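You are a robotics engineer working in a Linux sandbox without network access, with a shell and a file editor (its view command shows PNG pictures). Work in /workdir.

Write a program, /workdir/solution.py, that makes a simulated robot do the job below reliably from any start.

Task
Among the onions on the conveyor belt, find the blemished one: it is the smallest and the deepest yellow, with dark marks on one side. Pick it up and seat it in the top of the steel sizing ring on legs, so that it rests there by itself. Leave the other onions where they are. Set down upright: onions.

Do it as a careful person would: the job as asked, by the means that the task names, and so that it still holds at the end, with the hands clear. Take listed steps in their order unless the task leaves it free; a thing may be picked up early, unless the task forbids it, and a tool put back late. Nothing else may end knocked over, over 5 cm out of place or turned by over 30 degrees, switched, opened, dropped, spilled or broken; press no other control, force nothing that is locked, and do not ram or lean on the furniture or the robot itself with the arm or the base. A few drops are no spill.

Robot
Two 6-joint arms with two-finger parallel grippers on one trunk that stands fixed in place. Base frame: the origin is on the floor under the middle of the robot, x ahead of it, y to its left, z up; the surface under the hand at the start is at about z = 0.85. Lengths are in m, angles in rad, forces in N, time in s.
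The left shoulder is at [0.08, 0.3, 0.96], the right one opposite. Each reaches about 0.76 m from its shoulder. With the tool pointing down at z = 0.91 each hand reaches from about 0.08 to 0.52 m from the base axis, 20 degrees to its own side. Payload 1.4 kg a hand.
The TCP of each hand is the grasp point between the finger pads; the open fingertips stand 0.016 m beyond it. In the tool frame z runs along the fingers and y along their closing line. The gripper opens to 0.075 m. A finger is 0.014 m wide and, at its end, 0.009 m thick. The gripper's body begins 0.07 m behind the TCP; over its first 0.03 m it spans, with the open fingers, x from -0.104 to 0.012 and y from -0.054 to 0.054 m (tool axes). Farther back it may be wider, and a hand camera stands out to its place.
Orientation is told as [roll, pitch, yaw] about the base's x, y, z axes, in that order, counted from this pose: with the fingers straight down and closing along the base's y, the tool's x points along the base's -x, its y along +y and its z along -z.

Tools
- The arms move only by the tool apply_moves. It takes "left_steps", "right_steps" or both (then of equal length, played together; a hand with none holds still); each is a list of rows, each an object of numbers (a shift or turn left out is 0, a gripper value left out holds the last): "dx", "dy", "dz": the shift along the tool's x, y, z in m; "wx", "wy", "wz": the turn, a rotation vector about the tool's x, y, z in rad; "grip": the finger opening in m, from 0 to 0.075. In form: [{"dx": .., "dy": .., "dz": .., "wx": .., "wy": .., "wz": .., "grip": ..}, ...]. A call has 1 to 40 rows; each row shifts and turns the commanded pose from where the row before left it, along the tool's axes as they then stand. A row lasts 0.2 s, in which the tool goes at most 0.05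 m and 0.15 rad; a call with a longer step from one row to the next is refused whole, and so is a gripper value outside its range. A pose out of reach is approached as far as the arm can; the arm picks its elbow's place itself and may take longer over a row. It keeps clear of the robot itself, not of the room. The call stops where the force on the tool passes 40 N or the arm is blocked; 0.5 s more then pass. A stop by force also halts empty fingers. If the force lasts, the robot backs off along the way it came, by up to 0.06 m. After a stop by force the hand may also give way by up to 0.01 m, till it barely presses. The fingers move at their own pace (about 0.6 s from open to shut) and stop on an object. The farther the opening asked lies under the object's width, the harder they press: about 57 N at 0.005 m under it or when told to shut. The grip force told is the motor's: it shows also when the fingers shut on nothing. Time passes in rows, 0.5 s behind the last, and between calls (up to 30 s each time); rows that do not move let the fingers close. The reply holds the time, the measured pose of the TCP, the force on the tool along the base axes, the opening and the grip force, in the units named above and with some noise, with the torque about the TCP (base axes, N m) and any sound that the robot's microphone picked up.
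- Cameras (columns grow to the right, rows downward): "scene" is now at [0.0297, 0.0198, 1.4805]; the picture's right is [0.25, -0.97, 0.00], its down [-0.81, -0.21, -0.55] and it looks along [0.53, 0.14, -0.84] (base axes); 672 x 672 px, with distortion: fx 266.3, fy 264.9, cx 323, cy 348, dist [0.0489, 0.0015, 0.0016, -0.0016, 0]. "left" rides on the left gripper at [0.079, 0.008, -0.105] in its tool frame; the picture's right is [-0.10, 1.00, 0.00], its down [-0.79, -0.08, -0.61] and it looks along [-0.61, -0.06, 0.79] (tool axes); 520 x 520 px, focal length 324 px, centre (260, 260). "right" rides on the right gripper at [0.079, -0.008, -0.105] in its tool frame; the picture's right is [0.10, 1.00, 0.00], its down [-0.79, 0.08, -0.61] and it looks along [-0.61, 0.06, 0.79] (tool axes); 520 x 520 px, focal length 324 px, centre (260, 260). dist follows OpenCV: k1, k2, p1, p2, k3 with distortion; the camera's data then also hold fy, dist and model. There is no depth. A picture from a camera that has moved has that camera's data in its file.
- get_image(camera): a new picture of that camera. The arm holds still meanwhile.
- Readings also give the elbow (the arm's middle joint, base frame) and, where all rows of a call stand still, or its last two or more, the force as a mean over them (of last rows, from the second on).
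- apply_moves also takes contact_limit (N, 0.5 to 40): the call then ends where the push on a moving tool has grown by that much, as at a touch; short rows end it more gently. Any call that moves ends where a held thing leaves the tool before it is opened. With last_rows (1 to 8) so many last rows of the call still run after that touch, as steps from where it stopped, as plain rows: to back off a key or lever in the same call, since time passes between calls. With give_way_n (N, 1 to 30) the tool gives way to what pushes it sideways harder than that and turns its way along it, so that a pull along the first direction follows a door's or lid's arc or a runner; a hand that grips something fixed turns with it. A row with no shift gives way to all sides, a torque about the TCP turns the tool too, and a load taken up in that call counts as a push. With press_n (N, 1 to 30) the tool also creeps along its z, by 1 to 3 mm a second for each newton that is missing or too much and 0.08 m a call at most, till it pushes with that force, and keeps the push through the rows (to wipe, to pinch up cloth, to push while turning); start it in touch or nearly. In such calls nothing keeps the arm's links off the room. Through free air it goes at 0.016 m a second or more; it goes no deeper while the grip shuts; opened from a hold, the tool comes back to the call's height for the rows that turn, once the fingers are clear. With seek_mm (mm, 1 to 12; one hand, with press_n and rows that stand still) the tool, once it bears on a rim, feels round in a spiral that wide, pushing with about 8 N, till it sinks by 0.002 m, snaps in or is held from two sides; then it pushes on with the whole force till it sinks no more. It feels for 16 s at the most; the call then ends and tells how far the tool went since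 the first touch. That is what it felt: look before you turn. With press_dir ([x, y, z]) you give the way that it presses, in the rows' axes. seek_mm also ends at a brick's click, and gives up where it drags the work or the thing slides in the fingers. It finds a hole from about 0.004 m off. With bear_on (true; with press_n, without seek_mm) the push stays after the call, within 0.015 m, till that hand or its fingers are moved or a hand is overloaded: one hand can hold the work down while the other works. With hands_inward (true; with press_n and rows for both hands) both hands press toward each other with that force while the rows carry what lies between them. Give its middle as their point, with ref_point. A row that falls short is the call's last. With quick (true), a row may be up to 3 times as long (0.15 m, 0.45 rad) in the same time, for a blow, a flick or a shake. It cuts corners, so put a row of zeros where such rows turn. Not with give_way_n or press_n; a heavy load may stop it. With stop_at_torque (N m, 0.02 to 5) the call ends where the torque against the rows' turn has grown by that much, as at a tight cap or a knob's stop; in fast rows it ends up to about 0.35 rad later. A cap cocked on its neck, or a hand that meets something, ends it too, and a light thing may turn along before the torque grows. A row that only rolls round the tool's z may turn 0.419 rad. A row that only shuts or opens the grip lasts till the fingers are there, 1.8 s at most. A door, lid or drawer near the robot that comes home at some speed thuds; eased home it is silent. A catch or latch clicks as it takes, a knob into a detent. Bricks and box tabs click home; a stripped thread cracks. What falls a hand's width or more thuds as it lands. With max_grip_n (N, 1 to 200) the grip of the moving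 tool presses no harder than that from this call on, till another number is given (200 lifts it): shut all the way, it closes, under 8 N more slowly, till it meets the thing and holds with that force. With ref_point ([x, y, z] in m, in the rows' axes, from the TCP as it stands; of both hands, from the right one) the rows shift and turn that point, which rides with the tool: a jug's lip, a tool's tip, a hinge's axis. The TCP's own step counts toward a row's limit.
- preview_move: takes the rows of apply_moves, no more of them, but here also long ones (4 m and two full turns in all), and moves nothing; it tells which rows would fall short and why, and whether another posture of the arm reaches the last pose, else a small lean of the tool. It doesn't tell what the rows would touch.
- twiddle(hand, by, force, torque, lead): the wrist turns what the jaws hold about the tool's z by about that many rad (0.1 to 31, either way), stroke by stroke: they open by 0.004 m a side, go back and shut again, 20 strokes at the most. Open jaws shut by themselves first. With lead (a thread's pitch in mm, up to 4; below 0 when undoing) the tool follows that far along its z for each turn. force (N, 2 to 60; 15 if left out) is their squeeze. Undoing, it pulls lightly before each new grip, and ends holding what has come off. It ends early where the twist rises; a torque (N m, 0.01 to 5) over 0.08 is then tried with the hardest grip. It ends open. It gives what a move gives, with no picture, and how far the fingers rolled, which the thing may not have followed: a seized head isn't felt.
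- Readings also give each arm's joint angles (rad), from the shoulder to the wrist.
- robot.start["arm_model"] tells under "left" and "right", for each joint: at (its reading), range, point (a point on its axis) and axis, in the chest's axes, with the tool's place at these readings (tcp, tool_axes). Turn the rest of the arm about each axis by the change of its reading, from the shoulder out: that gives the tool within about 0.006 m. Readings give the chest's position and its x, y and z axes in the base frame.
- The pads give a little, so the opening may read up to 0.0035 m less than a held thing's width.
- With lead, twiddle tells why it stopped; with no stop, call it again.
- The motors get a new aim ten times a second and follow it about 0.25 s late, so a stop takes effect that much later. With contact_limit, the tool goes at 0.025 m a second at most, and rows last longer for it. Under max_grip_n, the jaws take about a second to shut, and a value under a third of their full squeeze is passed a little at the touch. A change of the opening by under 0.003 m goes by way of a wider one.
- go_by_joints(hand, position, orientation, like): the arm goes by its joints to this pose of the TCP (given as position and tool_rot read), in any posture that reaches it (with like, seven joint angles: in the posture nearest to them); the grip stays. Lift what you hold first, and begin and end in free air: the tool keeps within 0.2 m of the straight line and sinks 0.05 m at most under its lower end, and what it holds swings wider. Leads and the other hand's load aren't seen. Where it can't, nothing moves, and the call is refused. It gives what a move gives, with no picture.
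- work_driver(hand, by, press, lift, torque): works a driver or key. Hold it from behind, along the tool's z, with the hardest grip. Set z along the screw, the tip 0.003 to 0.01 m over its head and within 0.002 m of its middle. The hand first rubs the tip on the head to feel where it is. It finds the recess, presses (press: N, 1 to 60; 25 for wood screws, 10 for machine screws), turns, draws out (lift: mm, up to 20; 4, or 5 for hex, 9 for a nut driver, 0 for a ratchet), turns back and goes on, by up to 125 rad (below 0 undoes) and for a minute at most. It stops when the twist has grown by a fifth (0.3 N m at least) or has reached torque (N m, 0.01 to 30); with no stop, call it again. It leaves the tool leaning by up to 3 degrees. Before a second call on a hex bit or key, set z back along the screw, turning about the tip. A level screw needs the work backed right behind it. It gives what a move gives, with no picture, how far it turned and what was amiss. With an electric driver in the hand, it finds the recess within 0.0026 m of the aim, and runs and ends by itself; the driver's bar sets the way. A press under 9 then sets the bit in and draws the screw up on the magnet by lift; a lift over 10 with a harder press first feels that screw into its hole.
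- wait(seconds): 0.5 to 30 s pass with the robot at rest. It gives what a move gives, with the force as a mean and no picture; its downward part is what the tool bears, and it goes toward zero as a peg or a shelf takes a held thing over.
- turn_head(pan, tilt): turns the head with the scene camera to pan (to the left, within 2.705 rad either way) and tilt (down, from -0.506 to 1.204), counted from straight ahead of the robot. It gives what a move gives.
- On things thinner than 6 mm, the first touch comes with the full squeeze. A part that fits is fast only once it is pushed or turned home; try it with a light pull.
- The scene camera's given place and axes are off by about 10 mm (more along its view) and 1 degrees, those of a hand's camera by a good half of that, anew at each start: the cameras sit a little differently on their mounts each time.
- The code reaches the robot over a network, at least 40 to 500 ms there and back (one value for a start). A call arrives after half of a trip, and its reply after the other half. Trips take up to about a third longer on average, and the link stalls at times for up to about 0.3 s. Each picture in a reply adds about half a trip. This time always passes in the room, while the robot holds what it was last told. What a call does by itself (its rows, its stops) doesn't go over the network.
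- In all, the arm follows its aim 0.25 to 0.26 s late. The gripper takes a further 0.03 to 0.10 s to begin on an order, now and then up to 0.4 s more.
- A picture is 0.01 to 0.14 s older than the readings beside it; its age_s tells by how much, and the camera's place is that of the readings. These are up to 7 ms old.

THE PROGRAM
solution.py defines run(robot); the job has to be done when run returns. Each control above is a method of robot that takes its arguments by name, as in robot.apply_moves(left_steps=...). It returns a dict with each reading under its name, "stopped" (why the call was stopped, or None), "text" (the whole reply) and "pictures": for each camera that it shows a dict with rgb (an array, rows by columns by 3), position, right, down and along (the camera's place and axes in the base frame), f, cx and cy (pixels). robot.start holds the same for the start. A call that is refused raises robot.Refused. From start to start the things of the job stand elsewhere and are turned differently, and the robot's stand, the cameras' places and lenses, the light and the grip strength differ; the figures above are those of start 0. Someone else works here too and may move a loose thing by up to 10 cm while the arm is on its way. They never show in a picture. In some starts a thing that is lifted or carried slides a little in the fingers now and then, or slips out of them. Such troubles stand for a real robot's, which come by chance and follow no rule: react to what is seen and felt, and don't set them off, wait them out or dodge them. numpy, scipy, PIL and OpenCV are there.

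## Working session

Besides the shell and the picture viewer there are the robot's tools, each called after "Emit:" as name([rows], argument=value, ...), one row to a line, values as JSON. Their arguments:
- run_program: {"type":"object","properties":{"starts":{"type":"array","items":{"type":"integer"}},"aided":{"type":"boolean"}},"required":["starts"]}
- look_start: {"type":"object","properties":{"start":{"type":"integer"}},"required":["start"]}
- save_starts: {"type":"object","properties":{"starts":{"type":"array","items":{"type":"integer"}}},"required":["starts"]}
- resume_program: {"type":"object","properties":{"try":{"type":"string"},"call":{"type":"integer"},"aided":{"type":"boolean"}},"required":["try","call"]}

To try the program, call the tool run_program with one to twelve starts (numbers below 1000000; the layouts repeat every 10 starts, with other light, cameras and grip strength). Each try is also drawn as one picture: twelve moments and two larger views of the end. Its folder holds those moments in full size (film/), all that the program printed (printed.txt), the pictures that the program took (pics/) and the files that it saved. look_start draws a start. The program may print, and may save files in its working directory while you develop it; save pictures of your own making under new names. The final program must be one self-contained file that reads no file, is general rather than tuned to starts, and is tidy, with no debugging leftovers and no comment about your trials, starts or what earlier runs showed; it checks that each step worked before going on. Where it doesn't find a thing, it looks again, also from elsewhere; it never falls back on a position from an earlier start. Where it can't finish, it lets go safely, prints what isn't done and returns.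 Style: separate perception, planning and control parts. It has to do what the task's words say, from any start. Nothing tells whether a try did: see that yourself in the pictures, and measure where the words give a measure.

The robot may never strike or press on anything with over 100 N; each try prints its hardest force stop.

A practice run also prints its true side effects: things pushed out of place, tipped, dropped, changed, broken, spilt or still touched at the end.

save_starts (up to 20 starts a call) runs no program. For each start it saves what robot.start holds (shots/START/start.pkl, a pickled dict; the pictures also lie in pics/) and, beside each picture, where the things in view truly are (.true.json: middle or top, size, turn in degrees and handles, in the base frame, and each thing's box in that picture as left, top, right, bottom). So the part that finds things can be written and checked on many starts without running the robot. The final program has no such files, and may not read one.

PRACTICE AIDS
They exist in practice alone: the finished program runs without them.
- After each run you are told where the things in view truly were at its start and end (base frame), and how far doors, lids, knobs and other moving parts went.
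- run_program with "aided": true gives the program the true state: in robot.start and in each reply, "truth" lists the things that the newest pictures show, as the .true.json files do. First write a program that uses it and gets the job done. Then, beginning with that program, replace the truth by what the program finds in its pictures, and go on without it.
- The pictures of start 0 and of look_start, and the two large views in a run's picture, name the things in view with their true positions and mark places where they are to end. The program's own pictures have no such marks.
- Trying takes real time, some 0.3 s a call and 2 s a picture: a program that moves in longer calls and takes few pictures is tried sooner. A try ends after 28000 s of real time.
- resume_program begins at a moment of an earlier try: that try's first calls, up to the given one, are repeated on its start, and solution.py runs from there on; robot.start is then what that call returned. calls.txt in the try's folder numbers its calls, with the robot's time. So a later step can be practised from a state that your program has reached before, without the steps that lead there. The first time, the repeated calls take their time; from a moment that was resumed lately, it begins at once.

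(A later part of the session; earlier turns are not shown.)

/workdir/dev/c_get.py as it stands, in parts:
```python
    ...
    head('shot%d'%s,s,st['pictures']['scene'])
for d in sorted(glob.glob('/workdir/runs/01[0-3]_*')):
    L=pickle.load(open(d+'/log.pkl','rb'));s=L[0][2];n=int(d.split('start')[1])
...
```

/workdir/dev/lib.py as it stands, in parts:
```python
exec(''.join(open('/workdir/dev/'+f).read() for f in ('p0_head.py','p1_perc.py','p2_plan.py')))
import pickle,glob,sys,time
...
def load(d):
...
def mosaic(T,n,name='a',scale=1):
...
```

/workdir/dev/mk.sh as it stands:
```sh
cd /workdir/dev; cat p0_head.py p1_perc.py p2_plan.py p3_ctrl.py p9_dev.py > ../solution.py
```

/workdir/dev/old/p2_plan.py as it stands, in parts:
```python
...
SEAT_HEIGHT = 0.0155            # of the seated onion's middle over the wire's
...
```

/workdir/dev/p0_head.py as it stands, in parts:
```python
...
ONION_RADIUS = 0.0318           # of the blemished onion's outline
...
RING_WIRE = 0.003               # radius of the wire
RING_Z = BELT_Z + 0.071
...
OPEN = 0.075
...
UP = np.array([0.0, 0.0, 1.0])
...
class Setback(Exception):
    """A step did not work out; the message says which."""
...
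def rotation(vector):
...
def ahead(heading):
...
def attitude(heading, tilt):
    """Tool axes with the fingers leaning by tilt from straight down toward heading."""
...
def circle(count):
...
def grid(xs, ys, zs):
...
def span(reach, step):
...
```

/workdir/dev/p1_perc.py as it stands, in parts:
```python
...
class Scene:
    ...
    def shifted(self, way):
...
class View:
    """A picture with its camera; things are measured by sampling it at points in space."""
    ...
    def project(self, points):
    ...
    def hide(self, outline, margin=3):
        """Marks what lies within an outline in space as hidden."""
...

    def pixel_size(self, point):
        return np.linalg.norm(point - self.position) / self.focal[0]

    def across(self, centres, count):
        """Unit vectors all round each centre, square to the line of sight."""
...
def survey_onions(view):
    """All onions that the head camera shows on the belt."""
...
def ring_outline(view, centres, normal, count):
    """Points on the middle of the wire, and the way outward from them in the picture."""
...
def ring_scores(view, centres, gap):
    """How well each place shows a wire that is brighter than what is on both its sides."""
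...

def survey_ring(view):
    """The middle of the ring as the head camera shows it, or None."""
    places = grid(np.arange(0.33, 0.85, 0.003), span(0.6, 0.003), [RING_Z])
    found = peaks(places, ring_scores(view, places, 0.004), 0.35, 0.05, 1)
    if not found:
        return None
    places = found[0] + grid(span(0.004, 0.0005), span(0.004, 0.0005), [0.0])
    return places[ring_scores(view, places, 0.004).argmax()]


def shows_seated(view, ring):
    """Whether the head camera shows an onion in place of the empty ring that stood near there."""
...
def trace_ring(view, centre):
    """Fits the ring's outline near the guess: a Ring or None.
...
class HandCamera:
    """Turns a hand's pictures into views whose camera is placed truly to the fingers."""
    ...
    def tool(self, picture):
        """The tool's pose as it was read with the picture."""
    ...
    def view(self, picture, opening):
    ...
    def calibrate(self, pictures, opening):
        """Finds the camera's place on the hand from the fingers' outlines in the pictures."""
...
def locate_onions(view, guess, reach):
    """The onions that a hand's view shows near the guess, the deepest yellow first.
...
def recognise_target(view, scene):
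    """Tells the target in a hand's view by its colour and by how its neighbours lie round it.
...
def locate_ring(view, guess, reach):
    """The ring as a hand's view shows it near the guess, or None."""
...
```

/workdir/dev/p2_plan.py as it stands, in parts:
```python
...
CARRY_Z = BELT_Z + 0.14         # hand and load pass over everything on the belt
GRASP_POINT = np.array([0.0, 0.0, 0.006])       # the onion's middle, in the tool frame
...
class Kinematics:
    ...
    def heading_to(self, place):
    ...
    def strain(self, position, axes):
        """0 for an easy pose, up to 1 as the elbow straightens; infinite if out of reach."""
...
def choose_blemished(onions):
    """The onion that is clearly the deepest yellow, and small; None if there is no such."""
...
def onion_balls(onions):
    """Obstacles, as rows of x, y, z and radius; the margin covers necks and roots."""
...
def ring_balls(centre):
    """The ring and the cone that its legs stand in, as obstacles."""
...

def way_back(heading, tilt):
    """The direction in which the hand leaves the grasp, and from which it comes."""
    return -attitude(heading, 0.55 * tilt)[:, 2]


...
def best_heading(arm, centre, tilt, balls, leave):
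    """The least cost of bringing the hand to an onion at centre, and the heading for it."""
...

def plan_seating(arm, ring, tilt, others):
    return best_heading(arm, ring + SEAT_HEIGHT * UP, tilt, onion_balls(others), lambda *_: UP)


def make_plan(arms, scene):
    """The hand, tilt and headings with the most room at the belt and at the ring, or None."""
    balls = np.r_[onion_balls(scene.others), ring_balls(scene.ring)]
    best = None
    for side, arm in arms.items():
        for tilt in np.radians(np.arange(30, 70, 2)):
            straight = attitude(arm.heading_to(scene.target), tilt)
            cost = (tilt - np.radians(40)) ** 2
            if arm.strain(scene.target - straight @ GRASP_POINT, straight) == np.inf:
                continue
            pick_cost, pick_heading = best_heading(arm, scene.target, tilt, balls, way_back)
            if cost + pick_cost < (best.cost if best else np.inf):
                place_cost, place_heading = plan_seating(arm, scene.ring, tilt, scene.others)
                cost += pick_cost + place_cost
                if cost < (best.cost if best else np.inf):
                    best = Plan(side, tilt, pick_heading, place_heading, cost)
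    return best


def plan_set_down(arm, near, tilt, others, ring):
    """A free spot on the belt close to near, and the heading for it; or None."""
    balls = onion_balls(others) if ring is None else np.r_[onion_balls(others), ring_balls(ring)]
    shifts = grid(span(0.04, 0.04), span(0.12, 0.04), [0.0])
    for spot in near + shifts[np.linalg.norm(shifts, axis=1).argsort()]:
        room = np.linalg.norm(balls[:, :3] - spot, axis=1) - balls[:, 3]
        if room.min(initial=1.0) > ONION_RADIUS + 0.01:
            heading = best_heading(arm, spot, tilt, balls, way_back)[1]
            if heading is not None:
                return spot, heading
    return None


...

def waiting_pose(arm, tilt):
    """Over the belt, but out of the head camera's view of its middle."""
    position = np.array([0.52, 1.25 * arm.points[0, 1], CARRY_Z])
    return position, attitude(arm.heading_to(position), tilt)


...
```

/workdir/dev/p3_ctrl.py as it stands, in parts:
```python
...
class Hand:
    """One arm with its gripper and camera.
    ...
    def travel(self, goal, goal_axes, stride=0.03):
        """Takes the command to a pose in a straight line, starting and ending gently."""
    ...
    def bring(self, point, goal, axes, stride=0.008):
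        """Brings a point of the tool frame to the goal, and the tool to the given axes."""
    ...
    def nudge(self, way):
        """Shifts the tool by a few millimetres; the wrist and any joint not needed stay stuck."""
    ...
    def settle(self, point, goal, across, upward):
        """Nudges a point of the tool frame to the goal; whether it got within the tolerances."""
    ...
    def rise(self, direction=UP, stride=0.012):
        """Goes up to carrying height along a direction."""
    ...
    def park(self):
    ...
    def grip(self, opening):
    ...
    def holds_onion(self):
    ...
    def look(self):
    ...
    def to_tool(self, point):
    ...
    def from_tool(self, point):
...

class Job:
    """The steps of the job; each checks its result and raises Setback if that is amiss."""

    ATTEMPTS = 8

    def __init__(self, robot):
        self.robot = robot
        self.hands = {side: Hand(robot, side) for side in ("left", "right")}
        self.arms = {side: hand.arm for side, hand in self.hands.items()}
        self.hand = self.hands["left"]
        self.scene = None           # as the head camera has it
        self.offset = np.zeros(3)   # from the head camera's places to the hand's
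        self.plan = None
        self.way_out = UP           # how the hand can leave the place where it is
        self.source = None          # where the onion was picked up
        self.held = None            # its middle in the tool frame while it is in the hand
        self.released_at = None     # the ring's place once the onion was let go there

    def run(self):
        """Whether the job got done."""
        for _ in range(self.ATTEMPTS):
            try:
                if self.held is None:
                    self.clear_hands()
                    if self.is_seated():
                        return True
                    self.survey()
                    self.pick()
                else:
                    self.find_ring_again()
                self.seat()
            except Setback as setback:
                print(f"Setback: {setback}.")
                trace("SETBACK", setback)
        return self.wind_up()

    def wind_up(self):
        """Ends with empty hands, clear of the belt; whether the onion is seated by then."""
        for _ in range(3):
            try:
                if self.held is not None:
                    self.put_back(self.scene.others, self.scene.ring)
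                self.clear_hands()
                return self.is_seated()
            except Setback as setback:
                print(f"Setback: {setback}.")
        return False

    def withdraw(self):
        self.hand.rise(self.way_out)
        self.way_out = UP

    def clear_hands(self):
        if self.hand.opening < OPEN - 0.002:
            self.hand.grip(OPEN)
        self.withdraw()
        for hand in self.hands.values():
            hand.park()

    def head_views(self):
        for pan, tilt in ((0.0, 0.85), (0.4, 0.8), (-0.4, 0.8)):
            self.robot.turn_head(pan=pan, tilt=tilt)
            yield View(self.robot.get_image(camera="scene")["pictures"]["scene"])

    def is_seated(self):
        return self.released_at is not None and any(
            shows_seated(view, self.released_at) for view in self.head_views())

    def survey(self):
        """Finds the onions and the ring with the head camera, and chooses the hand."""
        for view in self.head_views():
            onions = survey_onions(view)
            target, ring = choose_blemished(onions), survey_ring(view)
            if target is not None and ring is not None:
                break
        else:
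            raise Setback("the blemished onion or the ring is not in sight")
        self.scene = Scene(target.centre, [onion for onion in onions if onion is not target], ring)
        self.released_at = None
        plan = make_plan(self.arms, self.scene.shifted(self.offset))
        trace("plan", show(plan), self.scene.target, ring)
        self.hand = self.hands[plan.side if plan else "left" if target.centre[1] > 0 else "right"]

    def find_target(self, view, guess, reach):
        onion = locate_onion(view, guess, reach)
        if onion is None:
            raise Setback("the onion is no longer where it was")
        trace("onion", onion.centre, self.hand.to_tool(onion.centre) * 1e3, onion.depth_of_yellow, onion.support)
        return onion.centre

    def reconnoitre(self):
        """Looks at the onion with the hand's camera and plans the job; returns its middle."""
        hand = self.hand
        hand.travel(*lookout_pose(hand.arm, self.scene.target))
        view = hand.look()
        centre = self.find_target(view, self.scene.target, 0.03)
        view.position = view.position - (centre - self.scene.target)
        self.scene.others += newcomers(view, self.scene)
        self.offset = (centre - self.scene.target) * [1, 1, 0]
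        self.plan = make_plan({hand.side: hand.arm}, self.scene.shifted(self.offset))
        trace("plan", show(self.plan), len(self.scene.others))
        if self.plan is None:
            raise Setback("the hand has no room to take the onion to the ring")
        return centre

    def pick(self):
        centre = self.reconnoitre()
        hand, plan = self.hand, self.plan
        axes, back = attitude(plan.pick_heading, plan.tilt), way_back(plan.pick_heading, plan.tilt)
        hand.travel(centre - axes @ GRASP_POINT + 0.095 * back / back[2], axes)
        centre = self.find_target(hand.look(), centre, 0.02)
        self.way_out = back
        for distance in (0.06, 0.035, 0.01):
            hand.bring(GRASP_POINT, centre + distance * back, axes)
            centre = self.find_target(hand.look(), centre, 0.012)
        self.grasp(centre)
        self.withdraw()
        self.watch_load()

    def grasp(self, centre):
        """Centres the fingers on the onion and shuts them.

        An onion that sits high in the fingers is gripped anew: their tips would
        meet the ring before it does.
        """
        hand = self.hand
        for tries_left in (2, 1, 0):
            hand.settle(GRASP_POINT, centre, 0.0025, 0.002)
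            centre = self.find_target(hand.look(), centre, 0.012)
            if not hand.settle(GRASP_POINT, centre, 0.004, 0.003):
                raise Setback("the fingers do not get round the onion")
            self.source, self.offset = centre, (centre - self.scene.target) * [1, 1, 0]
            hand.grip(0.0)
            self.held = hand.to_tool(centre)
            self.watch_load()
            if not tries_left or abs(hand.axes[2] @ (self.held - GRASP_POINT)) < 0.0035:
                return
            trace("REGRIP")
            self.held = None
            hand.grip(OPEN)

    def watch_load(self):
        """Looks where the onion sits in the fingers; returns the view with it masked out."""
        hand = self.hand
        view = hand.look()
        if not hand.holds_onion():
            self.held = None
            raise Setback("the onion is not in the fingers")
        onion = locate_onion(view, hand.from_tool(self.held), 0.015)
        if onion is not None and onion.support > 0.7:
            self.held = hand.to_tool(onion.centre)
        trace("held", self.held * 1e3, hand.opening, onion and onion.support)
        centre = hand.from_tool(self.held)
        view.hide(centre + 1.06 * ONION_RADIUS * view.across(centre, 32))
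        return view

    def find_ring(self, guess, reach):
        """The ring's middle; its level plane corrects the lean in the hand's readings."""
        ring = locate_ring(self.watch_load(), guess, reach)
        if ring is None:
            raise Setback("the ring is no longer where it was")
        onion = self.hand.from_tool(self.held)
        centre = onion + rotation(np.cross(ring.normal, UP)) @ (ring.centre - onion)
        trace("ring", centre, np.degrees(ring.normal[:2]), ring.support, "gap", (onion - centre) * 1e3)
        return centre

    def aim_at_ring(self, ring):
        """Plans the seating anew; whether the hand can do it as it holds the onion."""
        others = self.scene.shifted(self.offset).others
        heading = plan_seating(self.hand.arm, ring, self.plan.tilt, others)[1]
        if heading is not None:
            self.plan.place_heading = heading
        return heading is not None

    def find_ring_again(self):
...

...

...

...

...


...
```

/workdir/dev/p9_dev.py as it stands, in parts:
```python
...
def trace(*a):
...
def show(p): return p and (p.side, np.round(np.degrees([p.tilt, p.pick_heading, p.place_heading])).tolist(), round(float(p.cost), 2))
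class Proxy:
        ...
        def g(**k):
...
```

```bash
cd /workdir/dev; cat > t_low2.py <<'E'
from lib import *
import re
rng=np.random.default_rng(1);T=[]
for d in sorted(glob.glob('/workdir/runs/01[23]_*')):
    L=pickle.load(open(d+'/log.pkl','rb'));s=L[0][2];t=open(d+'/trace.txt').read()
    ps={i:(c,p) for i,(_,k,r) in enumerate(L) for c,p in r.get('pictures',{}).items() if i>0 and c!='scene'}
    side,p=next(iter(ps.values())); hc=HandCamera(s,side); hc.calibrate([s['pictures'][side],p],0.075)
    H={int(i):(np.array(h.split(),float)/1e3,float(w)) for i,h,w in re.findall(r'\[(\d+)\] held \[(.*?)\] (\S+)',t)}
    R={int(i):np.array(r.split(),float) for i,r in re.findall(r'\[(\d+)\] ring \[(.*?)\]',t)}
    if not R: continue
    out=[]
    for n,i in enumerate([i for i in H if i>=min(R)]):
        h,w=H[i];p=ps[i][1];r=R.get(i,R[max(R)])
        v=hc.view(p,w);pos,ax=hc.tool(p);cen=pos+ax@h
        v.hide(cen+1.06*ONION_RADIUS*v.across(cen,32))
        G=[locate_ring(v,r+rng.normal(0,1,3)*([.02,.02,.006] if n==0 else .003),0.04 if n==0 else 0.01) for k in range(3 if n==0 else 6)]
        ok=[g for g in G if g]
        out.append('%d/%d sd%.1f'%(len(ok),len(G),np.std([g.centre for g in ok],axis=0).max()*1e3 if ok else 0))
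        if len(ok)<len(G): T.append(np.array(p['rgb'])[:400,60:460])
    print(d[-3:],' | '.join(out))
if T: mosaic(T[:8],4)
E
time python3 t_low2.py
```

```text
100 3/3 sd0.0 | 6/6 sd0.0 | 6/6 sd0.0 | 6/6 sd0.1
101 3/3 sd0.0 | 6/6 sd0.0 | 6/6 sd0.0 | 6/6 sd0.1
102 3/3 sd0.0 | 6/6 sd0.0 | 6/6 sd0.0 | 6/6 sd0.0
103 3/3 sd0.6 | 6/6 sd0.0 | 6/6 sd0.0 | 6/6 sd0.0
104 3/3 sd0.0 | 6/6 sd0.0 | 6/6 sd0.0 | 6/6 sd0.0
105 3/3 sd0.0 | 6/6 sd0.0 | 6/6 sd0.0 | 6/6 sd0.0
106 3/3 sd0.1 | 6/6 sd0.1 | 6/6 sd0.0 | 6/6 sd0.0
107 3/3 sd0.0 | 6/6 sd0.0 | 6/6 sd0.0 | 6/6 sd5.2
108 3/3 sd0.0 | 6/6 sd0.0 | 6/6 sd0.0 | 6/6 sd0.0
109 3/3 sd0.0 | 6/6 sd0.0 | 6/6 sd5.0 | 6/6 sd0.6
110 3/3 sd0.0 | 6/6 sd0.0 | 3/6 sd0.1 | 6/6 sd2.3
112 3/3 sd0.0 | 6/6 sd0.0 | 6/6 sd0.0 | 6/6 sd0.1
200 3/3 sd0.0 | 6/6 sd0.0 | 6/6 sd0.0 | 6/6 sd0.1
201 3/3 sd0.0 | 6/6 sd0.0 | 6/6 sd0.0 | 6/6 sd0.0
202 3/3 sd0.0 | 6/6 sd0.0 | 6/6 sd0.0 | 6/6 sd0.0
203 3/3 sd0.0 | 6/6 sd0.0 | 6/6 sd0.0 | 6/6 sd0.0
204 3/3 sd0.0 | 6/6 sd0.0 | 6/6 sd0.0 | 6/6 sd0.0
205 3/3 sd0.0 | 6/6 sd0.0 | 6/6 sd0.0 | 6/6 sd0.0
207 3/3 sd0.0 | 6/6 sd0.0 | 6/6 sd0.0 | 6/6 sd0.0
208 3/3 sd0.0 | 6/6 sd0.0 | 6/6 sd0.0 | 6/6 sd0.0
209 3/3 sd0.0 | 6/6 sd0.0 | 6/6 sd2.2 | 6/6 sd1.6
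real	1m14.881s
user	1m6.083s
sys	0m9.848s
```

```bash
cd /workdir/dev; cat > t_low3.py <<'E'
from lib import *
import re
rng=np.random.default_rng(1);T=[]
for d,n in (('012_start107',3),('012_start109',2),('012_start110',2),('012_start110',3),('013_start209',2),('013_start209',3)):
    d='/workdir/runs/'+d
    L=pickle.load(open(d+'/log.pkl','rb'));s=L[0][2];t=open(d+'/trace.txt').read()
    ps={i:(c,p) for i,(_,k,r) in enumerate(L) for c,p in r.get('pictures',{}).items() if i>0 and c!='scene'}
    side,p=next(iter(ps.values())); hc=HandCamera(s,side); hc.calibrate([s['pictures'][side],p],0.075)
    H={int(i):(np.array(h.split(),float)/1e3,float(w)) for i,h,w in re.findall(r'\[(\d+)\] held \[(.*?)\] (\S+)',t)}
    R={int(i):np.array(r.split(),float) for i,r in re.findall(r'\[(\d+)\] ring \[(.*?)\]',t)}
    i=[i for i in H if i>=min(R)][n]
    h,w=H[i];p=ps[i][1];r=R.get(i,R[max(R)])
    v=hc.view(p,w);pos,ax=hc.tool(p);cen=pos+ax@h
    v.hide(cen+1.06*ONION_RADIUS*v.across(cen,32))
    G=[locate_ring(v,r+rng.normal(0,1,3)*.003,0.01) for k in range(12)]
    U={(tuple(((g.centre-r)*1e3).round(0)),round(g.support,2),tuple(np.degrees(g.normal[:2]).round(0))):g for g in G if g}
    print(d[-3:],n,sum(g is None for g in G),[str(k).replace('np.float64','').replace('(','').replace(')','') for k in U])
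    im=np.array(p['rgb']).copy();im=cv2.resize(im,None,fx=2,fy=2)
    gs=sorted(U.values(),key=lambda g:g.support)
    for g,c in ((gs[0],(255,0,0)),(gs[-1],(0,255,0))):
        P,o=ring_outline(v,g.centre,g.normal,48)
        for u in v.project(P+RING_WIRE*o): cv2.circle(im,tuple(np.int32(np.round(2*u+.5))),1,c,-1)
    T.append(im[140:500,280:760])
mosaic(T,3)
E
python3 t_low3.py
```

```text
107 3 0 ['1.0, 1.0, -0.0, 0.8, -1.0, 1.0']
109 2 0 ['1.0, 0.0, 0.0, 0.76, -1.0, -0.0', '1.0, 0.0, 0.0, 0.75, -1.0, -0.0']
110 2 5 ['-2.0, -1.0, -0.0, 0.56, 1.0, 1.0', '-2.0, -1.0, -0.0, 0.62, 1.0, 1.0', '-1.0, -1.0, -0.0, 0.65, 1.0, 1.0', '-9.0, 8.0, 4.0, 0.59, 2.0, -2.0', '-1.0, -1.0, -0.0, 0.66, 1.0, 1.0', '7.0, -4.0, -4.0, 0.56, 2.0, -4.0', '-2.0, -0.0, 0.0, 0.66, 3.0, 0.0']
110 3 0 ['-2.0, 0.0, 1.0, 0.66, -1.0, 1.0', '-2.0, 0.0, 1.0, 0.65, -0.0, 1.0', '-2.0, 0.0, 1.0, 0.64, -0.0, 1.0', '-2.0, 1.0, 1.0, 0.65, -1.0, 1.0', '-2.0, 0.0, 1.0, 0.67, -0.0, 1.0', '-2.0, 0.0, 1.0, 0.64, -1.0, 1.0', '18.0, -5.0, -5.0, 0.67, -1.0, -3.0']
209 2 0 ['2.0, 3.0, 0.0, 0.66, -2.0, -4.0', '8.0, -3.0, -4.0, 0.72, -2.0, -1.0', '8.0, -3.0, -4.0, 0.71, -1.0, -1.0', '2.0, 3.0, 0.0, 0.67, -2.0, -4.0', '2.0, 3.0, 0.0, 0.65, -2.0, -4.0', '8.0, -3.0, -4.0, 0.72, -1.0, -1.0']
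209 3 0 ['8.0, -3.0, -3.0, 0.72, -2.0, -1.0', '7.0, -3.0, -3.0, 0.73, -2.0, -1.0']
```

View /workdir/pics/a.png

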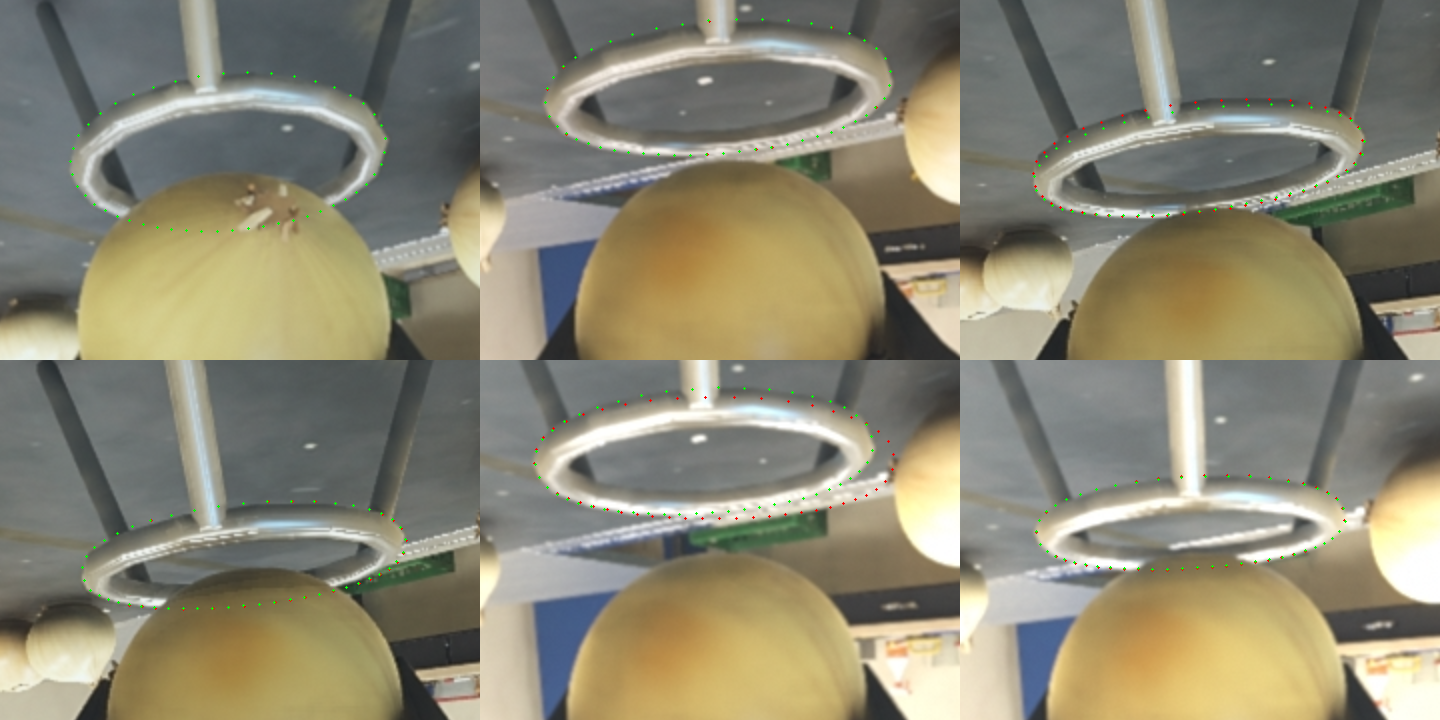

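```bash
cd /workdir/dev; cat > t_low4.py <<'E'
from lib import *
import re
rng=np.random.default_rng(1);T=[];F=[]
for d in sorted(glob.glob('/workdir/runs/01[123]_*')):
    L=pickle.load(open(d+'/log.pkl','rb'));s=L[0][2];t=open(d+'/trace.txt').read()
    ps={i:(c,p) for i,(_,k,r) in enumerate(L) for c,p in r.get('pictures',{}).items() if i>0 and c!='scene'}
    side,p=next(iter(ps.values())); hc=HandCamera(s,side); hc.calibrate([s['pictures'][side],p],0.075)
    H={int(i):(np.array(h.split(),float)/1e3,float(w)) for i,h,w in re.findall(r'\[(\d+)\] held \[(.*?)\] (\S+)',t)}
    R={int(i):np.array(r.split(),float) for i,r in re.findall(r'\[(\d+)\] ring \[(.*?)\]',t)}
    if not R: continue
    out=[];r=list(R.values())[1]
    for n,i in enumerate([i for i in H if i>=min(R)]):
        if n==0: continue
        h,w=H[i];p=ps[i][1]
        v=hc.view(p,w);pos,ax=hc.tool(p);cen=pos+ax@h
        v.hide(cen+1.06*ONION_RADIUS*v.across(cen,32))
        if n==1:
            g0=locate_ring(v,r,0.01);Q=rotation(np.cross(g0.normal,UP));r=cen+Q@(g0.centre-cen);continue
        guess=cen+Q.T@(r-cen)
        g=trace_ring(v,guess)
        out.append('None' if g is None else '%.2f %s'%(g.support,(g.centre-guess)*1e3))
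        for k in range(10):
            a=rng.uniform(0,6.3);gu=guess+rng.uniform(.015,.08)*ahead(a);g=trace_ring(v,gu)
            F.append(g.support if g and np.linalg.norm(g.centre-gu)<0.008 else 0)
    print(d[-3:],' | '.join(out))
print(np.sort(F)[-12:].round(2).tolist(),len(F))
E
time python3 t_low4.py
```

```text
t10 0.72 [ 0.5  0.4 -0.1] | 0.70 [ 1.4  2.3 -0.3]
t12 0.77 [-0.  -0.4 -1.1] | 0.55 [-7.7 13.6  3.3]
t14 0.76 [ 0.4  0.9 -0.4] | 0.71 [0.3 0.8 0. ]
t18 0.82 [ 0.5  0.7 -0.4] | 0.83 [ 0.1  0.3 -0.7]
t19 0.77 [ 0.6  0.6 -0.6] | 0.71 [ 0.4  0.8 -1. ]
t21 0.88 [ 0.   0.9 -0. ] | 0.82 [ 0.5  1.7 -0.5]
100 0.72 [ 0.  -0.1 -0.3] | 0.66 [0.5 0.5 0.1]
101 0.91 [-0.6 -0.2 -0.1] | 0.82 [ 0.5  2.5 -0.8]
102 0.75 [-0.2 -0.4 -0.9] | 0.71 [ 0.1 -0.3 -0.8]
103 0.74 [ 0.6  1.5 -0.3] | 0.74 [ 1.2  1.4 -0.8]
104 0.77 [0.3 0.7 0.1] | 0.81 [0.7 1.2 0.1]
105 0.94 [ 0.   0.1 -0.4] | 0.93 [-0.3  0.1 -0.8]
106 0.76 [-0.1 -0.   0.1] | 0.77 [ 0.1 -0.1 -0.2]
107 0.81 [ 0.4  0.9 -0. ] | 0.80 [ 0.7  1.6 -0.6]
108 0.82 [ 0.7  1.5 -0.5] | 0.80 [1.2 2.2 0.1]
109 0.76 [-0.1 -0.2 -0.3] | 0.65 [-0.1 -0.1  0.3]
110 0.61 [-9.5 11.3  4.2] | 0.66 [-0.7  1.   0.4]
112 0.87 [ 0.5 -0.8 -0.1] | 0.82 [ 0.4 -1.7 -0.7]
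200 0.77 [-0.6 -1.3 -0.2] | 0.70 [ 0.  -0.4 -0.3]
201 0.82 [-0.1  0.2 -0.4] | 0.83 [ 0.1  0.9 -1.3]
202 0.86 [ 0.   0.  -0.7] | 0.84 [ 0.1  0.4 -0.9]
203 0.75 [ 0.8  1.  -0.1] | 0.73 [ 1.   1.4 -0.6]
204 0.79 [ 0.5  0.8 -0.4] | 0.77 [ 0.8  1.3 -0.4]
205 0.95 [ 0.3  1.  -0.1] | 0.94 [ 0.3  0.9 -0.3]
207 0.76 [-0.1 -0.1 -0.3] | 0.74 [ 0.8  1.4 -0.9]
208 0.84 [0.1 0.  0.4] | 0.80 [1.  0.9 0.4]
209 0.62 [-0.5  1.2  0.6] | 0.73 [-0.3 -0.2 -0.2]
[0.29, 0.31, 0.33, 0.34, 0.35, 0.38, 0.4, 0.42, 0.43, 0.47, 0.49, 0.57] 540
real	0m33.365s
user	0m27.133s
sys	0m5.952s
```

```bash
cd /workdir/dev; python3 - <<'E'
s=open('p2_plan.py').read()
old=s[s.index('def plan_set_down'):s.index('def waiting_pose')]
new='''def plan_set_down(arm, near, tilt, scene):
    """A free spot on the belt, as close to near as may be, and the heading for it; or None."""
    balls = obstacles(scene)
    shifts = grid(span(0.04, 0.04), span(0.12, 0.04), [0.0])
    for spot in near + shifts[np.linalg.norm(shifts, axis=1).argsort()]:
        if np.all(np.linalg.norm(balls[:, :3] - spot, axis=1) > balls[:, 3] + ONION_RADIUS + 0.01):
            heading = best_heading(arm, spot, tilt, balls, way_back)[1]
            if heading is not None:
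                return spot, heading
    return None


def onion_lookouts(arm, place):
    """Poses high over the belt from which the hand's camera has the place in mid-picture."""
    for heading in arm.heading_to(place) + np.array([0.0, 0.35, -0.35]):
        for short in np.arange(0.10, 0.4, 0.02):
            position = np.r_[place[:2], CARRY_Z] - short * ahead(heading)
            axes = attitude(heading, min(0.35 + 1.5 * short, 0.8))
            if arm.strain(position, axes) < 0.4:
                yield position, axes
                break


def ring_lookouts(ring, heading, tilt):
    """Places to hold the onion at, so that the hand's camera sees the ring below it."""
    for short in 0.02 + 0.1 * (tilt - 0.7) + np.array([0.0, 0.04, -0.03]):
        yield np.r_[ring[:2], CARRY_Z + 0.01] - short * ahead(heading)


'''
s=s.replace(old,new)
s=s.replace('''def way_back(''','''def obstacles(scene):
    return np.r_[onion_balls(scene.others), ring_balls(scene.ring)]


def way_back(''')
s=s.replace("    balls = np.r_[onion_balls(scene.others), ring_balls(scene.ring)]\n    best = None","    balls = obstacles(scene)\n    best = None")
s=s.replace('''def plan_seating(arm, ring, tilt, others):
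    return best_heading(arm, ring + SEAT_HEIGHT * UP, tilt, onion_balls(others), lambda *_: UP)
''','''def plan_seating(arm, tilt, scene):
    seat = scene.ring + SEAT_HEIGHT * UP
    return best_heading(arm, seat, tilt, onion_balls(scene.others), lambda *_: UP)
''')
s=s.replace("plan_seating(arm, scene.ring, tilt, scene.others)","plan_seating(arm, tilt, scene)")
open('p2_plan.py','w').write(s)

s=open('p3_ctrl.py').read()
s=s[:s.index('class Job')]+'''class Job:
    """The steps of the job; each checks its result and raises Setback if that is amiss."""

    ATTEMPTS = 8

    def __init__(self, robot):
        self.robot = robot
        self.hands = {side: Hand(robot, side) for side in ("left", "right")}
        self.hand = self.hands["left"]
        self.scene = None           # as the head camera has it
        self.offset = np.zeros(3)   # from the head camera's places to the hand's
        self.plan = None
        self.way_out = UP           # how the hand can leave the place where it is
        self.source = None          # where the onion was picked up
        self.held = None            # its middle in the tool frame while it is in the hand
        self.released = False       # whether it was last let go in the ring

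    def run(self):
        """Whether the job got done."""
        for _ in range(self.ATTEMPTS):
            try:
                if self.held is None:
                    self.clear_hands()
                    if self.is_seated():
                        return True
                    self.survey()
                    self.pick()
                else:
                    self.find_ring_again()
                self.seat()
            except Setback as setback:
                print(f"Setback: {setback}.")
                trace("SETBACK", setback)
        return self.wind_up()

    def wind_up(self):
        """Ends with empty hands, clear of the belt; whether the onion is seated by then."""
        for _ in range(3):
            try:
                if self.held is not None:
                    self.put_back()
                self.clear_hands()
                return self.is_seated()
            except Setback as setback:
                print(f"Setback: {setback}.")
        return False

    # Looking.

    def head_views(self):
        for pan, tilt in ((0.0, 0.85), (0.4, 0.8), (-0.4, 0.8)):
            self.robot.turn_head(pan=pan, tilt=tilt)
            yield View(self.robot.get_image(camera="scene")["pictures"]["scene"])

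    def survey(self):
        """Finds the onions and the ring with the head camera, and chooses the hand."""
        for view in self.head_views():
            onions = survey_onions(view)
            target, ring = choose_blemished(onions), survey_ring(view, onions)
            if target is not None and ring is not None:
                break
        else:
            raise Setback("the blemished onion or the ring is not in sight")
        self.scene = Scene(target.centre, [onion for onion in onions if onion is not target], ring)
        self.released = False
        plan = make_plan({side: hand.arm for side, hand in self.hands.items()}, self.hand_scene())
        trace("plan", show(plan), self.scene.target, ring)
        nearer = "left" if target.centre[1] > 0 else "right"
        self.hand = self.hands[plan.side if plan else nearer]

    def hand_scene(self):
        return self.scene.shifted(self.offset)

    def is_seated(self):
        return self.released and any(
            shows_seated(view, self.scene.ring) for view in self.head_views())

    def sight_target(self):
        """Finds the surveyed onion with the hand's camera, from above the belt."""
        for pose in onion_lookouts(self.hand.arm, self.scene.target):
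            self.hand.travel(*pose)
            centre, newcomers = recognise_target(self.hand.look(), self.scene)
            trace("sighted", centre, len(newcomers))
            if centre is not None:
                self.scene.others += newcomers
                self.offset = (centre - self.scene.target) * [1, 1, 0]
                return centre
        raise Setback("the hand's camera does not show the onion where the head's did")

    def find_target(self, guess, reach):
        onions = locate_onions(self.hand.look(), guess, reach)
        if not onions:
            raise Setback("the onion is not where it should be")
        trace("onion", onions[0].centre, self.hand.to_tool(onions[0].centre) * 1e3, onions[0].depth_of_yellow, onions[0].support)
        return onions[0].centre

    def watch_load(self):
        """Looks where the onion sits in the fingers; returns the view with it masked out."""
        hand = self.hand
        view = hand.look()
        if not hand.holds_onion():
            self.held = None
            raise Setback("the onion is not in the fingers")
        onions = locate_onions(view, hand.from_tool(self.held), 0.015)
        if onions and onions[0].support > 0.7:
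            self.held = hand.to_tool(onions[0].centre)
        trace("held", self.held * 1e3, hand.opening, onions and onions[0].support)
        view.hide_ball(hand.from_tool(self.held), 1.06 * ONION_RADIUS)
        return view

    def look_for_seat(self, guess, reach):
        """Where the onion's middle is to rest, or None if the ring is not near the guess.

        The ring's level plane corrects the lean in the hand's readings.
        """
        ring = locate_ring(self.watch_load(), guess - SEAT_HEIGHT * UP, reach)
        if ring is None:
            return None
        onion = self.hand.from_tool(self.held)
        centre = onion + rotation(np.cross(ring.normal, UP)) @ (ring.centre - onion)
        trace("ring", centre, np.degrees(ring.normal[:2]), ring.support, "gap", (onion - centre) * 1e3)
        return centre + SEAT_HEIGHT * UP

    def sight_seat(self, axes):
        """Carries the onion toward the ring, and finds that with the hand's camera."""
        ring = self.hand_scene().ring
        for place in ring_lookouts(ring, self.plan.place_heading, self.plan.tilt):
            self.hand.travel(place - axes @ self.held, axes, stride=0.02)
            seat = self.look_for_seat(ring + SEAT_HEIGHT * UP, 0.04)
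            if seat is not None:
                return seat
        raise Setback("the hand's camera does not show the ring where the head's did")

    def find_seat(self, guess):
        seat = self.look_for_seat(guess, 0.015)
        if seat is None:
            raise Setback("the ring is no longer where it was")
        return seat

    def find_ring_again(self):
        """Takes the load aside, finds the ring with the head camera and plans the seating anew."""
        hand, plan = self.hand, self.plan
        self.watch_load()
        self.withdraw()
        hand.travel(*waiting_pose(hand.arm, plan.tilt), stride=0.02)
        for view in self.head_views():
            ring = survey_ring(view, survey_onions(view))
            if ring is not None:
                break
        else:
            raise Setback("the ring is not in sight")
        self.scene.ring = ring
        plan.place_heading = plan_seating(hand.arm, plan.tilt, self.hand_scene())[1]
        trace("again", ring, plan.place_heading)
        if plan.place_heading is None:
            self.put_back()
            raise Setback("the ring is out of reach with this grasp")

    # Handling.

    def withdraw(self):
        self.hand.rise(self.way_out)
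        self.way_out = UP

    def clear_hands(self):
        if self.hand.opening < OPEN - 0.002:
            self.hand.grip(OPEN)
        self.withdraw()
        for hand in self.hands.values():
            hand.park()

    def pick(self):
        hand = self.hand
        centre = self.sight_target()
        self.plan = plan = make_plan({hand.side: hand.arm}, self.hand_scene())
        trace("plan", show(self.plan), len(self.scene.others))
        if plan is None:
            raise Setback("the hand has no room to take the onion to the ring")
        axes, back = attitude(plan.pick_heading, plan.tilt), way_back(plan.pick_heading, plan.tilt)
        hand.travel(centre - axes @ GRASP_POINT + 0.095 * back / back[2], axes)
        centre = self.find_target(centre, 0.02)
        self.way_out = back
        for distance in (0.06, 0.035, 0.01):
            hand.bring(GRASP_POINT, centre + distance * back, axes)
            centre = self.find_target(centre, 0.012)
        self.grasp(centre)
        self.withdraw()
        self.watch_load()

    def grasp(self, centre):
        """Centres the fingers on the onion and shuts them.

        A grip that is too high or low is taken anew: the onion could slip from
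        the one, and with the other the fingertips would meet the ring.
        """
        hand = self.hand
        for tries_left in (2, 1, 0):
            hand.settle(GRASP_POINT, centre, 0.0025, 0.002)
            centre = self.find_target(centre, 0.012)
            if not hand.settle(GRASP_POINT, centre, 0.004, 0.003):
                raise Setback("the fingers do not get round the onion")
            self.source, self.offset = centre, (centre - self.scene.target) * [1, 1, 0]
            hand.grip(0.0)
            self.held = hand.to_tool(centre)
            self.watch_load()
            if not tries_left or abs(hand.axes[2] @ (self.held - GRASP_POINT)) < 0.0035:
                return
            trace("REGRIP")
            self.let_go()

    def let_go(self):
        self.held = None
        self.hand.grip(OPEN)

    def seat(self):
        hand = self.hand
        axes = attitude(self.plan.place_heading, self.plan.tilt)
        seat = self.sight_seat(axes)
        hand.bring(self.held, seat + 0.048 * UP, axes)
        seat = self.find_seat(seat)
        hand.bring(self.held, seat + 0.028 * UP, axes)
        seat = self.land(seat, ahead(self.plan.place_heading))
        self.released = True
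        self.let_go()
        hand.rise(stride=0.008)
        onion = self.find_target(seat, 0.012)
        trace("final", (onion - seat) * 1e3)

    def land(self, seat, outward):
        """Lowers the onion on to the near side of the wire, and eases it outward till it is in.

        Let go beside the seat, it would roll into it and end up leaning.  Returns the seat.
        """
        hand = self.hand
        frame = np.array([outward, np.cross(UP, outward), UP])  # DEV
        short = -0.0045 * outward
        hand.settle(self.held, seat + short + 0.018 * UP, 0.002, 0.003)
        closer = self.find_seat(seat)
        if np.linalg.norm(closer - seat) < 0.004:   # nearly edge-on, the ring's fit can go astray
            seat = closer
        if not any(hand.settle(self.held, seat + short + 0.011 * UP, across, 0.003)
                   for across in (0.0012, 0.0025)):
            raise Setback("the onion does not come to lie over the ring")
        trace("   start", frame @ (hand.from_tool(self.held) - seat) * 1e3)
        hand.nudge((seat - hand.from_tool(self.held) - 0.003) * UP)
        heights = [np.inf, np.inf]
        for _ in range(7):
            trace("   down", frame @ (hand.from_tool(self.held) - seat) * 1e3)
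            heights.append((hand.from_tool(self.held) - seat)[2])
            if heights[-1] < 0 or heights[-1] > heights[-3] - 0.0004:
                break
            hand.nudge(0.0013 * outward - 0.001 * UP)
        hand.look()  # DEV
        if heights[-1] > 0.007:
            raise Setback("the onion does not sink into the ring")
        return seat

    def put_back(self):
        """Sets the onion down on the belt, where it came from if that place is free."""
        hand, plan = self.hand, self.plan
        spot, heading = (plan_set_down(hand.arm, self.source, plan.tilt, self.hand_scene())
                         or (self.source, plan.pick_heading))
        axes, back = attitude(heading, plan.tilt), way_back(heading, plan.tilt)
        self.watch_load()
        self.withdraw()
        hand.travel(spot - axes @ self.held + 0.11 * back / back[2], axes, stride=0.02)
        self.way_out = back
        hand.bring(self.held, spot + 0.02 * back, axes)
        hand.settle(self.held, spot, 0.004, 0.002)
        hand.look()  # DEV
        self.let_go()


def run(robot):
    if Job(robot).run():
        print("Done: the blemished onion rests in the ring.")
    else:
        print("Not done: the blemished onion is not seated in the ring.")


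'''
s=s.replace('''        plan.place_heading = plan_seating(hand.arm, plan.tilt, self.hand_scene())[1]
        trace("again", ring, plan.place_heading)
        if plan.place_heading is None:
            self.put_back()
            raise Setback("the ring is out of reach with this grasp")
''','''        heading = plan_seating(hand.arm, plan.tilt, self.hand_scene())[1]
        trace("again", ring, heading)
        if heading is None:
            self.put_back()
            raise Setback("the ring is out of reach with this grasp")
        plan.place_heading = heading
''')
open('p3_ctrl.py','w').write(s)

s=open('p1_perc.py').read()
s=s.replace('''    def pixel_size(self''','''    def hide_ball(self, centre, radius, margin=3):
        self.hide(centre + radius * self.across(centre, 32), margin)

    def pixel_size(self''')
s=s.replace('''def survey_ring(view):
    """The middle of the ring as the head camera shows it, or None."""
''','''def survey_ring(view, onions=()):
    """The middle of the ring as the head camera shows it, or None; it skips the given onions."""
    for onion in onions:
        view.hide_ball(onion.centre, onion.radius, margin=1)
''')
open('p1_perc.py','w').write(s)
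E
sh mk.sh
cat > t_rs.py <<'E'
from lib import *
RG={0:(.51,0),1:(.51,.05),2:(.51,-.05),3:(.51,0),4:(.56,.05),5:(.51,.05),6:(.56,0),7:(.51,0),8:(.51,0),9:(.51,.05)}
A=[]
for d in sorted(glob.glob('/workdir/runs/01[0-3]_*')):
    L=pickle.load(open(d+'/log.pkl','rb'));n=int(d.split('start')[1])
    sc=[r['pictures']['scene'] for _,k,r in L[1:] if 'scene' in r.get('pictures',{})]
    row=[]
    for p in (sc[0],sc[-1]):
        v=View(p);on=survey_onions(v);t=choose_blemished(on);r=survey_ring(v,on)
        places = grid(np.arange(0.33, 0.85, 0.003), span(0.6, 0.003), [RING_Z]);s=ring_scores(v,places,0.004)
        far=np.linalg.norm(places[:,:2]-RG[n%10],axis=1)>0.08
        row+=[s[~far].max(),s[far].max(),t is not None]
        if p is sc[0]: r0=r
    row.append(shows_seated(View(sc[-1]),r0));A.append(row)
A=np.array(A,float);np.set_printoptions(precision=2)
print(A.min(0),A.max(0),A.mean(0),np.sort(A[:,3])[-5:])
E
python3 t_rs.py
```

```text
[0.58 0.18 1.   0.05 0.18 0.   0.  ] [0.67 0.28 1.   0.61 0.26 1.   1.  ] [0.63 0.21 1.   0.09 0.22 0.05 0.97] [0.09 0.09 0.1  0.1  0.61]
```

```bash
cd /workdir/dev; cat > p9_fault.py <<'E'
# ---- fault injection (development only)
_run2=run
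def run(robot):
    global survey_ring, choose_blemished, plan_seating
    TG=[(0.706,0.265),(0.6,0.136),(0.617,-0.008),(0.618,0.083),(0.583,0.166),(0.588,0.134),(0.671,0.081),(0.62,0.083),(0.531,0.12),(0.75,0.263)]
    b=[t for t in robot.start['truth'] if t['name'].startswith('blem')][0]['centre']
    k=int(np.argmin(np.linalg.norm(np.array(TG)-b[:2],axis=1)))
    F=FAULTS.get(k,'')
    n={'r':0,'t':0,'d':0}
    sr,cb,ps,ss=survey_ring,choose_blemished,plan_seating,Job.sight_seat
    def sr2(v,on=()):
        r=sr(v,on);n['r']+=1
        return r+[0.02,-0.1,0] if n['r']==1 and 'r' in F else r
    def cb2(on):
        t=cb(on);n['t']+=1
        if n['t']==1 and 't' in F: t.centre=t.centre+[-0.06,0.08,0]
        return t
    def ps2(*a):
        return (np.inf,None) if 'u' in F and n['r']==2 else ps(*a)
    def ss2(s,axes):
        n['d']+=1
        if n['d']==1 and 'd' in F:
            s.hand.travel(s.hand.position+[-0.03,0.0,0.0],s.hand.axes);s.hand.grip(OPEN);s.hand.grip(0.0);trace('DROPPED')
        return ss(s,axes)
    survey_ring,choose_blemished,plan_seating,Job.sight_seat=sr2,cb2,ps2,ss2
    _run2(robot)
E
cat ../solution.py p9_fault.py > /tmp/s.py; echo "FAULTS={1:'r',2:'t',4:'ru',8:'d',0:'d',9:'ru'}" >> /tmp/s.py; cp /tmp/s.py ../solution.py
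```

```text
(no output)
```

Emit:
run_program(starts=[206,121,122,124,128,120,129], aided=true)

```text
start 206: the program ran to its end; ended at 64 s after 44 calls; force stops 0; side effects: none; picture: runs/014_start206/film.png
truly, at the start (base frame, m): blemished onion middle [0.671, 0.081, 0.882], turned -91.0 degrees; small sizing ring top [0.56, 0.0, 0.915], turned 0.0 degrees; onion middle [0.624, -0.34, 0.883], turned 0.0 degrees; onion middle [0.678, 0.17, 0.885], turned 0.0 degrees; small sizing ring middle [0.561, -0.014, 0.886], turned 0.0 degrees; onion middle [0.766, -0.354, 0.886], turned 0.0 degrees; onion middle [0.758, -0.433, 0.881], turned 0.0 degrees; onion middle [0.809, 0.123, 0.881], turned 0.0 degrees
truly, at the end (base frame, m): blemished onion middle [0.561, -0.001, 0.939], turned -124.0 degrees; small sizing ring top [0.56, 0.0, 0.915], turned 0.0 degrees; onion middle [0.624, -0.34, 0.883], turned 0.0 degrees
Done: the blemished onion rests in the ring.

start 121: the program ran to its end; ended at 84 s after 52 calls; force stops 0; side effects: none; picture: runs/014_start121/film.png
truly, at the start (base frame, m): blemished onion middle [0.6, 0.136, 0.882], turned -7.0 degrees; small sizing ring top [0.51, 0.05, 0.915], turned 0.0 degrees; onion middle [0.574, -0.29, 0.883], turned 0.0 degrees; onion middle [0.628, 0.22, 0.885], turned 0.0 degrees; small sizing ring middle [0.511, 0.036, 0.886], turned 0.0 degrees; onion middle [0.716, -0.304, 0.886], turned 0.0 degrees; onion middle [0.759, 0.173, 0.881], turned 0.0 degrees; onion middle [0.715, 0.074, 0.887], turned 0.0 degrees
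truly, at the end (base frame, m): blemished onion middle [0.512, 0.05, 0.939], turned -62.0 degrees; small sizing ring top [0.51, 0.05, 0.915], turned 0.0 degrees; onion middle [0.574, -0.29, 0.883], turned 0.0 degrees; onion middle [0.628, 0.22, 0.885], turned 0.0 degrees; small sizing ring middle [0.511, 0.036, 0.886], turned 0.0 degrees
Setback: the hand's camera does not show the ring where the head's did.
Done: the blemished onion rests in the ring.

start 122: the program ran to its end; ended at 88 s after 52 calls; force stops 0; side effects: none; picture: runs/014_start122/film.png
truly, at the start (base frame, m): blemished onion middle [0.617, -0.008, 0.882], turned -100.0 degrees; small sizing ring top [0.51, -0.05, 0.915], turned 0.0 degrees; onion middle [0.574, -0.39, 0.883], turned 0.0 degrees; small sizing ring middle [0.511, -0.064, 0.886], turned 0.0 degrees; onion middle [0.628, 0.12, 0.885], turned 0.0 degrees; onion middle [0.716, -0.404, 0.886], turned 0.0 degrees; onion middle [0.708, -0.483, 0.881], turned 0.0 degrees; onion middle [0.715, -0.026, 0.887], turned 0.0 degrees; onion middle [0.759, 0.073, 0.881], turned 0.0 degrees
truly, at the end (base frame, m): blemished onion middle [0.512, -0.05, 0.939], turned -79.0 degrees; small sizing ring top [0.51, -0.05, 0.915], turned 0.0 degrees; onion middle [0.574, -0.39, 0.883], turned 0.0 degrees; small sizing ring middle [0.511, -0.064, 0.886], turned 0.0 degrees
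Setback: the hand's camera does not show the onion where the head's did.
Done: the blemished onion rests in the ring.

start 124: the program ran to its end; ended at 151 s after 87 calls; force stops 1, the hardest at 40 N; side effects: none; picture: runs/014_start124/film.png
truly, at the start (base frame, m): blemished onion middle [0.583, 0.166, 0.882], turned 73.0 degrees; small sizing ring top [0.56, 0.05, 0.915], turned 0.0 degrees; onion middle [0.624, -0.29, 0.883], turned 0.0 degrees; onion middle [0.678, 0.22, 0.885], turned 0.0 degrees; small sizing ring middle [0.561, 0.036, 0.886], turned 0.0 degrees; onion middle [0.766, -0.304, 0.886], turned 0.0 degrees; onion middle [0.758, -0.383, 0.881], turned 0.0 degrees; onion middle [0.809, 0.173, 0.881], turned 0.0 degrees; onion middle [0.765, 0.074, 0.887], turned 0.0 degrees
truly, at the end (base frame, m): blemished onion middle [0.56, 0.05, 0.94], turned 63.0 degrees; small sizing ring top [0.56, 0.05, 0.915], turned 0.0 degrees; onion middle [0.624, -0.29, 0.883], turned 0.0 degrees
Setback: the hand's camera does not show the ring where the head's did.
Setback: a move was stopped: stopped in row 2 (left hand): the force on the tool passed its limit at 40 N (the readings are from after the stop); the commanded pose is now the measured one.
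Done: the blemished onion rests in the ring.

start 128: the program ran to its end; ended at 127 s after 75 calls; force stops 0; side effects: none; picture: runs/014_start128/film.png
truly, at the start (base frame, m): blemished onion middle [0.531, 0.12, 0.882], turned 78.0 degrees; small sizing ring top [0.51, 0.0, 0.915], turned 0.0 degrees; onion middle [0.574, -0.34, 0.883], turned 0.0 degrees; onion middle [0.628, 0.17, 0.885], turned 0.0 degrees; small sizing ring middle [0.511, -0.014, 0.886], turned 0.0 degrees; onion middle [0.716, -0.354, 0.886], turned 0.0 degrees; onion middle [0.759, 0.123, 0.881], turned 0.0 degrees; onion middle [0.715, 0.024, 0.887], turned 0.0 degrees
truly, at the end (base frame, m): blemished onion middle [0.509, 0.001, 0.94], turned 64.0 degrees; small sizing ring top [0.51, 0.0, 0.915], turned 0.0 degrees; onion middle [0.574, -0.34, 0.883], turned 0.0 degrees; onion middle [0.628, 0.17, 0.885], turned 0.0 degrees
Setback: the onion is not in the fingers.
Done: the blemished onion rests in the ring.

start 120: the program ran to its end; ended at 114 s after 70 calls; force stops 0; side effects: none; picture: runs/014_start120/film.png
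truly, at the start (base frame, m): blemished onion middle [0.706, 0.265, 0.882], turned 176.0 degrees; small sizing ring top [0.51, 0.0, 0.915], turned 0.0 degrees; onion middle [0.574, -0.34, 0.883], turned 0.0 degrees; onion middle [0.628, 0.17, 0.885], turned 0.0 degrees; small sizing ring middle [0.511, -0.014, 0.886], turned 0.0 degrees; onion middle [0.716, -0.354, 0.886], turned 0.0 degrees; onion middle [0.759, 0.123, 0.881], turned 0.0 degrees; onion middle [0.715, 0.024, 0.887], turned 0.0 degrees
truly, at the end (base frame, m): blemished onion middle [0.511, 0.0, 0.94], turned 134.0 degrees; small sizing ring top [0.51, 0.0, 0.915], turned 0.0 degrees; onion middle [0.574, -0.34, 0.883], turned 0.0 degrees; onion middle [0.628, 0.17, 0.885], turned 0.0 degrees; onion middle [0.708, -0.433, 0.881], turned 0.0 degrees
Setback: the onion is not in the fingers.
Done: the blemished onion rests in the ring.

start 129: the program ran to its end; ended at 144 s after 83 calls; force stops 0; side effects: none; picture: runs/014_start129/film.png
truly, at the start (base frame, m): blemished onion middle [0.75, 0.263, 0.882], turned -151.0 degrees; small sizing ring top [0.51, 0.05, 0.915], turned 0.0 degrees; onion middle [0.574, -0.29, 0.883], turned 0.0 degrees; onion middle [0.628, 0.22, 0.885], turned 0.0 degrees; small sizing ring middle [0.511, 0.036, 0.886], turned 0.0 degrees; onion middle [0.716, -0.304, 0.886], turned 0.0 degrees; onion middle [0.708, -0.383, 0.881], turned 0.0 degrees; onion middle [0.759, 0.173, 0.881], turned 0.0 degrees; onion middle [0.715, 0.074, 0.887], turned 0.0 degrees
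truly, at the end (base frame, m): blemished onion middle [0.51, 0.048, 0.939], turned -170.0 degrees; small sizing ring top [0.51, 0.05, 0.915], turned 0.0 degrees; onion middle [0.574, -0.29, 0.883], turned 0.0 degrees; onion middle [0.628, 0.22, 0.885], turned 0.0 degrees; small sizing ring middle [0.511, 0.036, 0.886], turned 0.0 degrees
Setback: the ring is no longer where it was.
Setback: the ring is out of reach with this grasp.
Done: the blemished onion rests in the ring.
```

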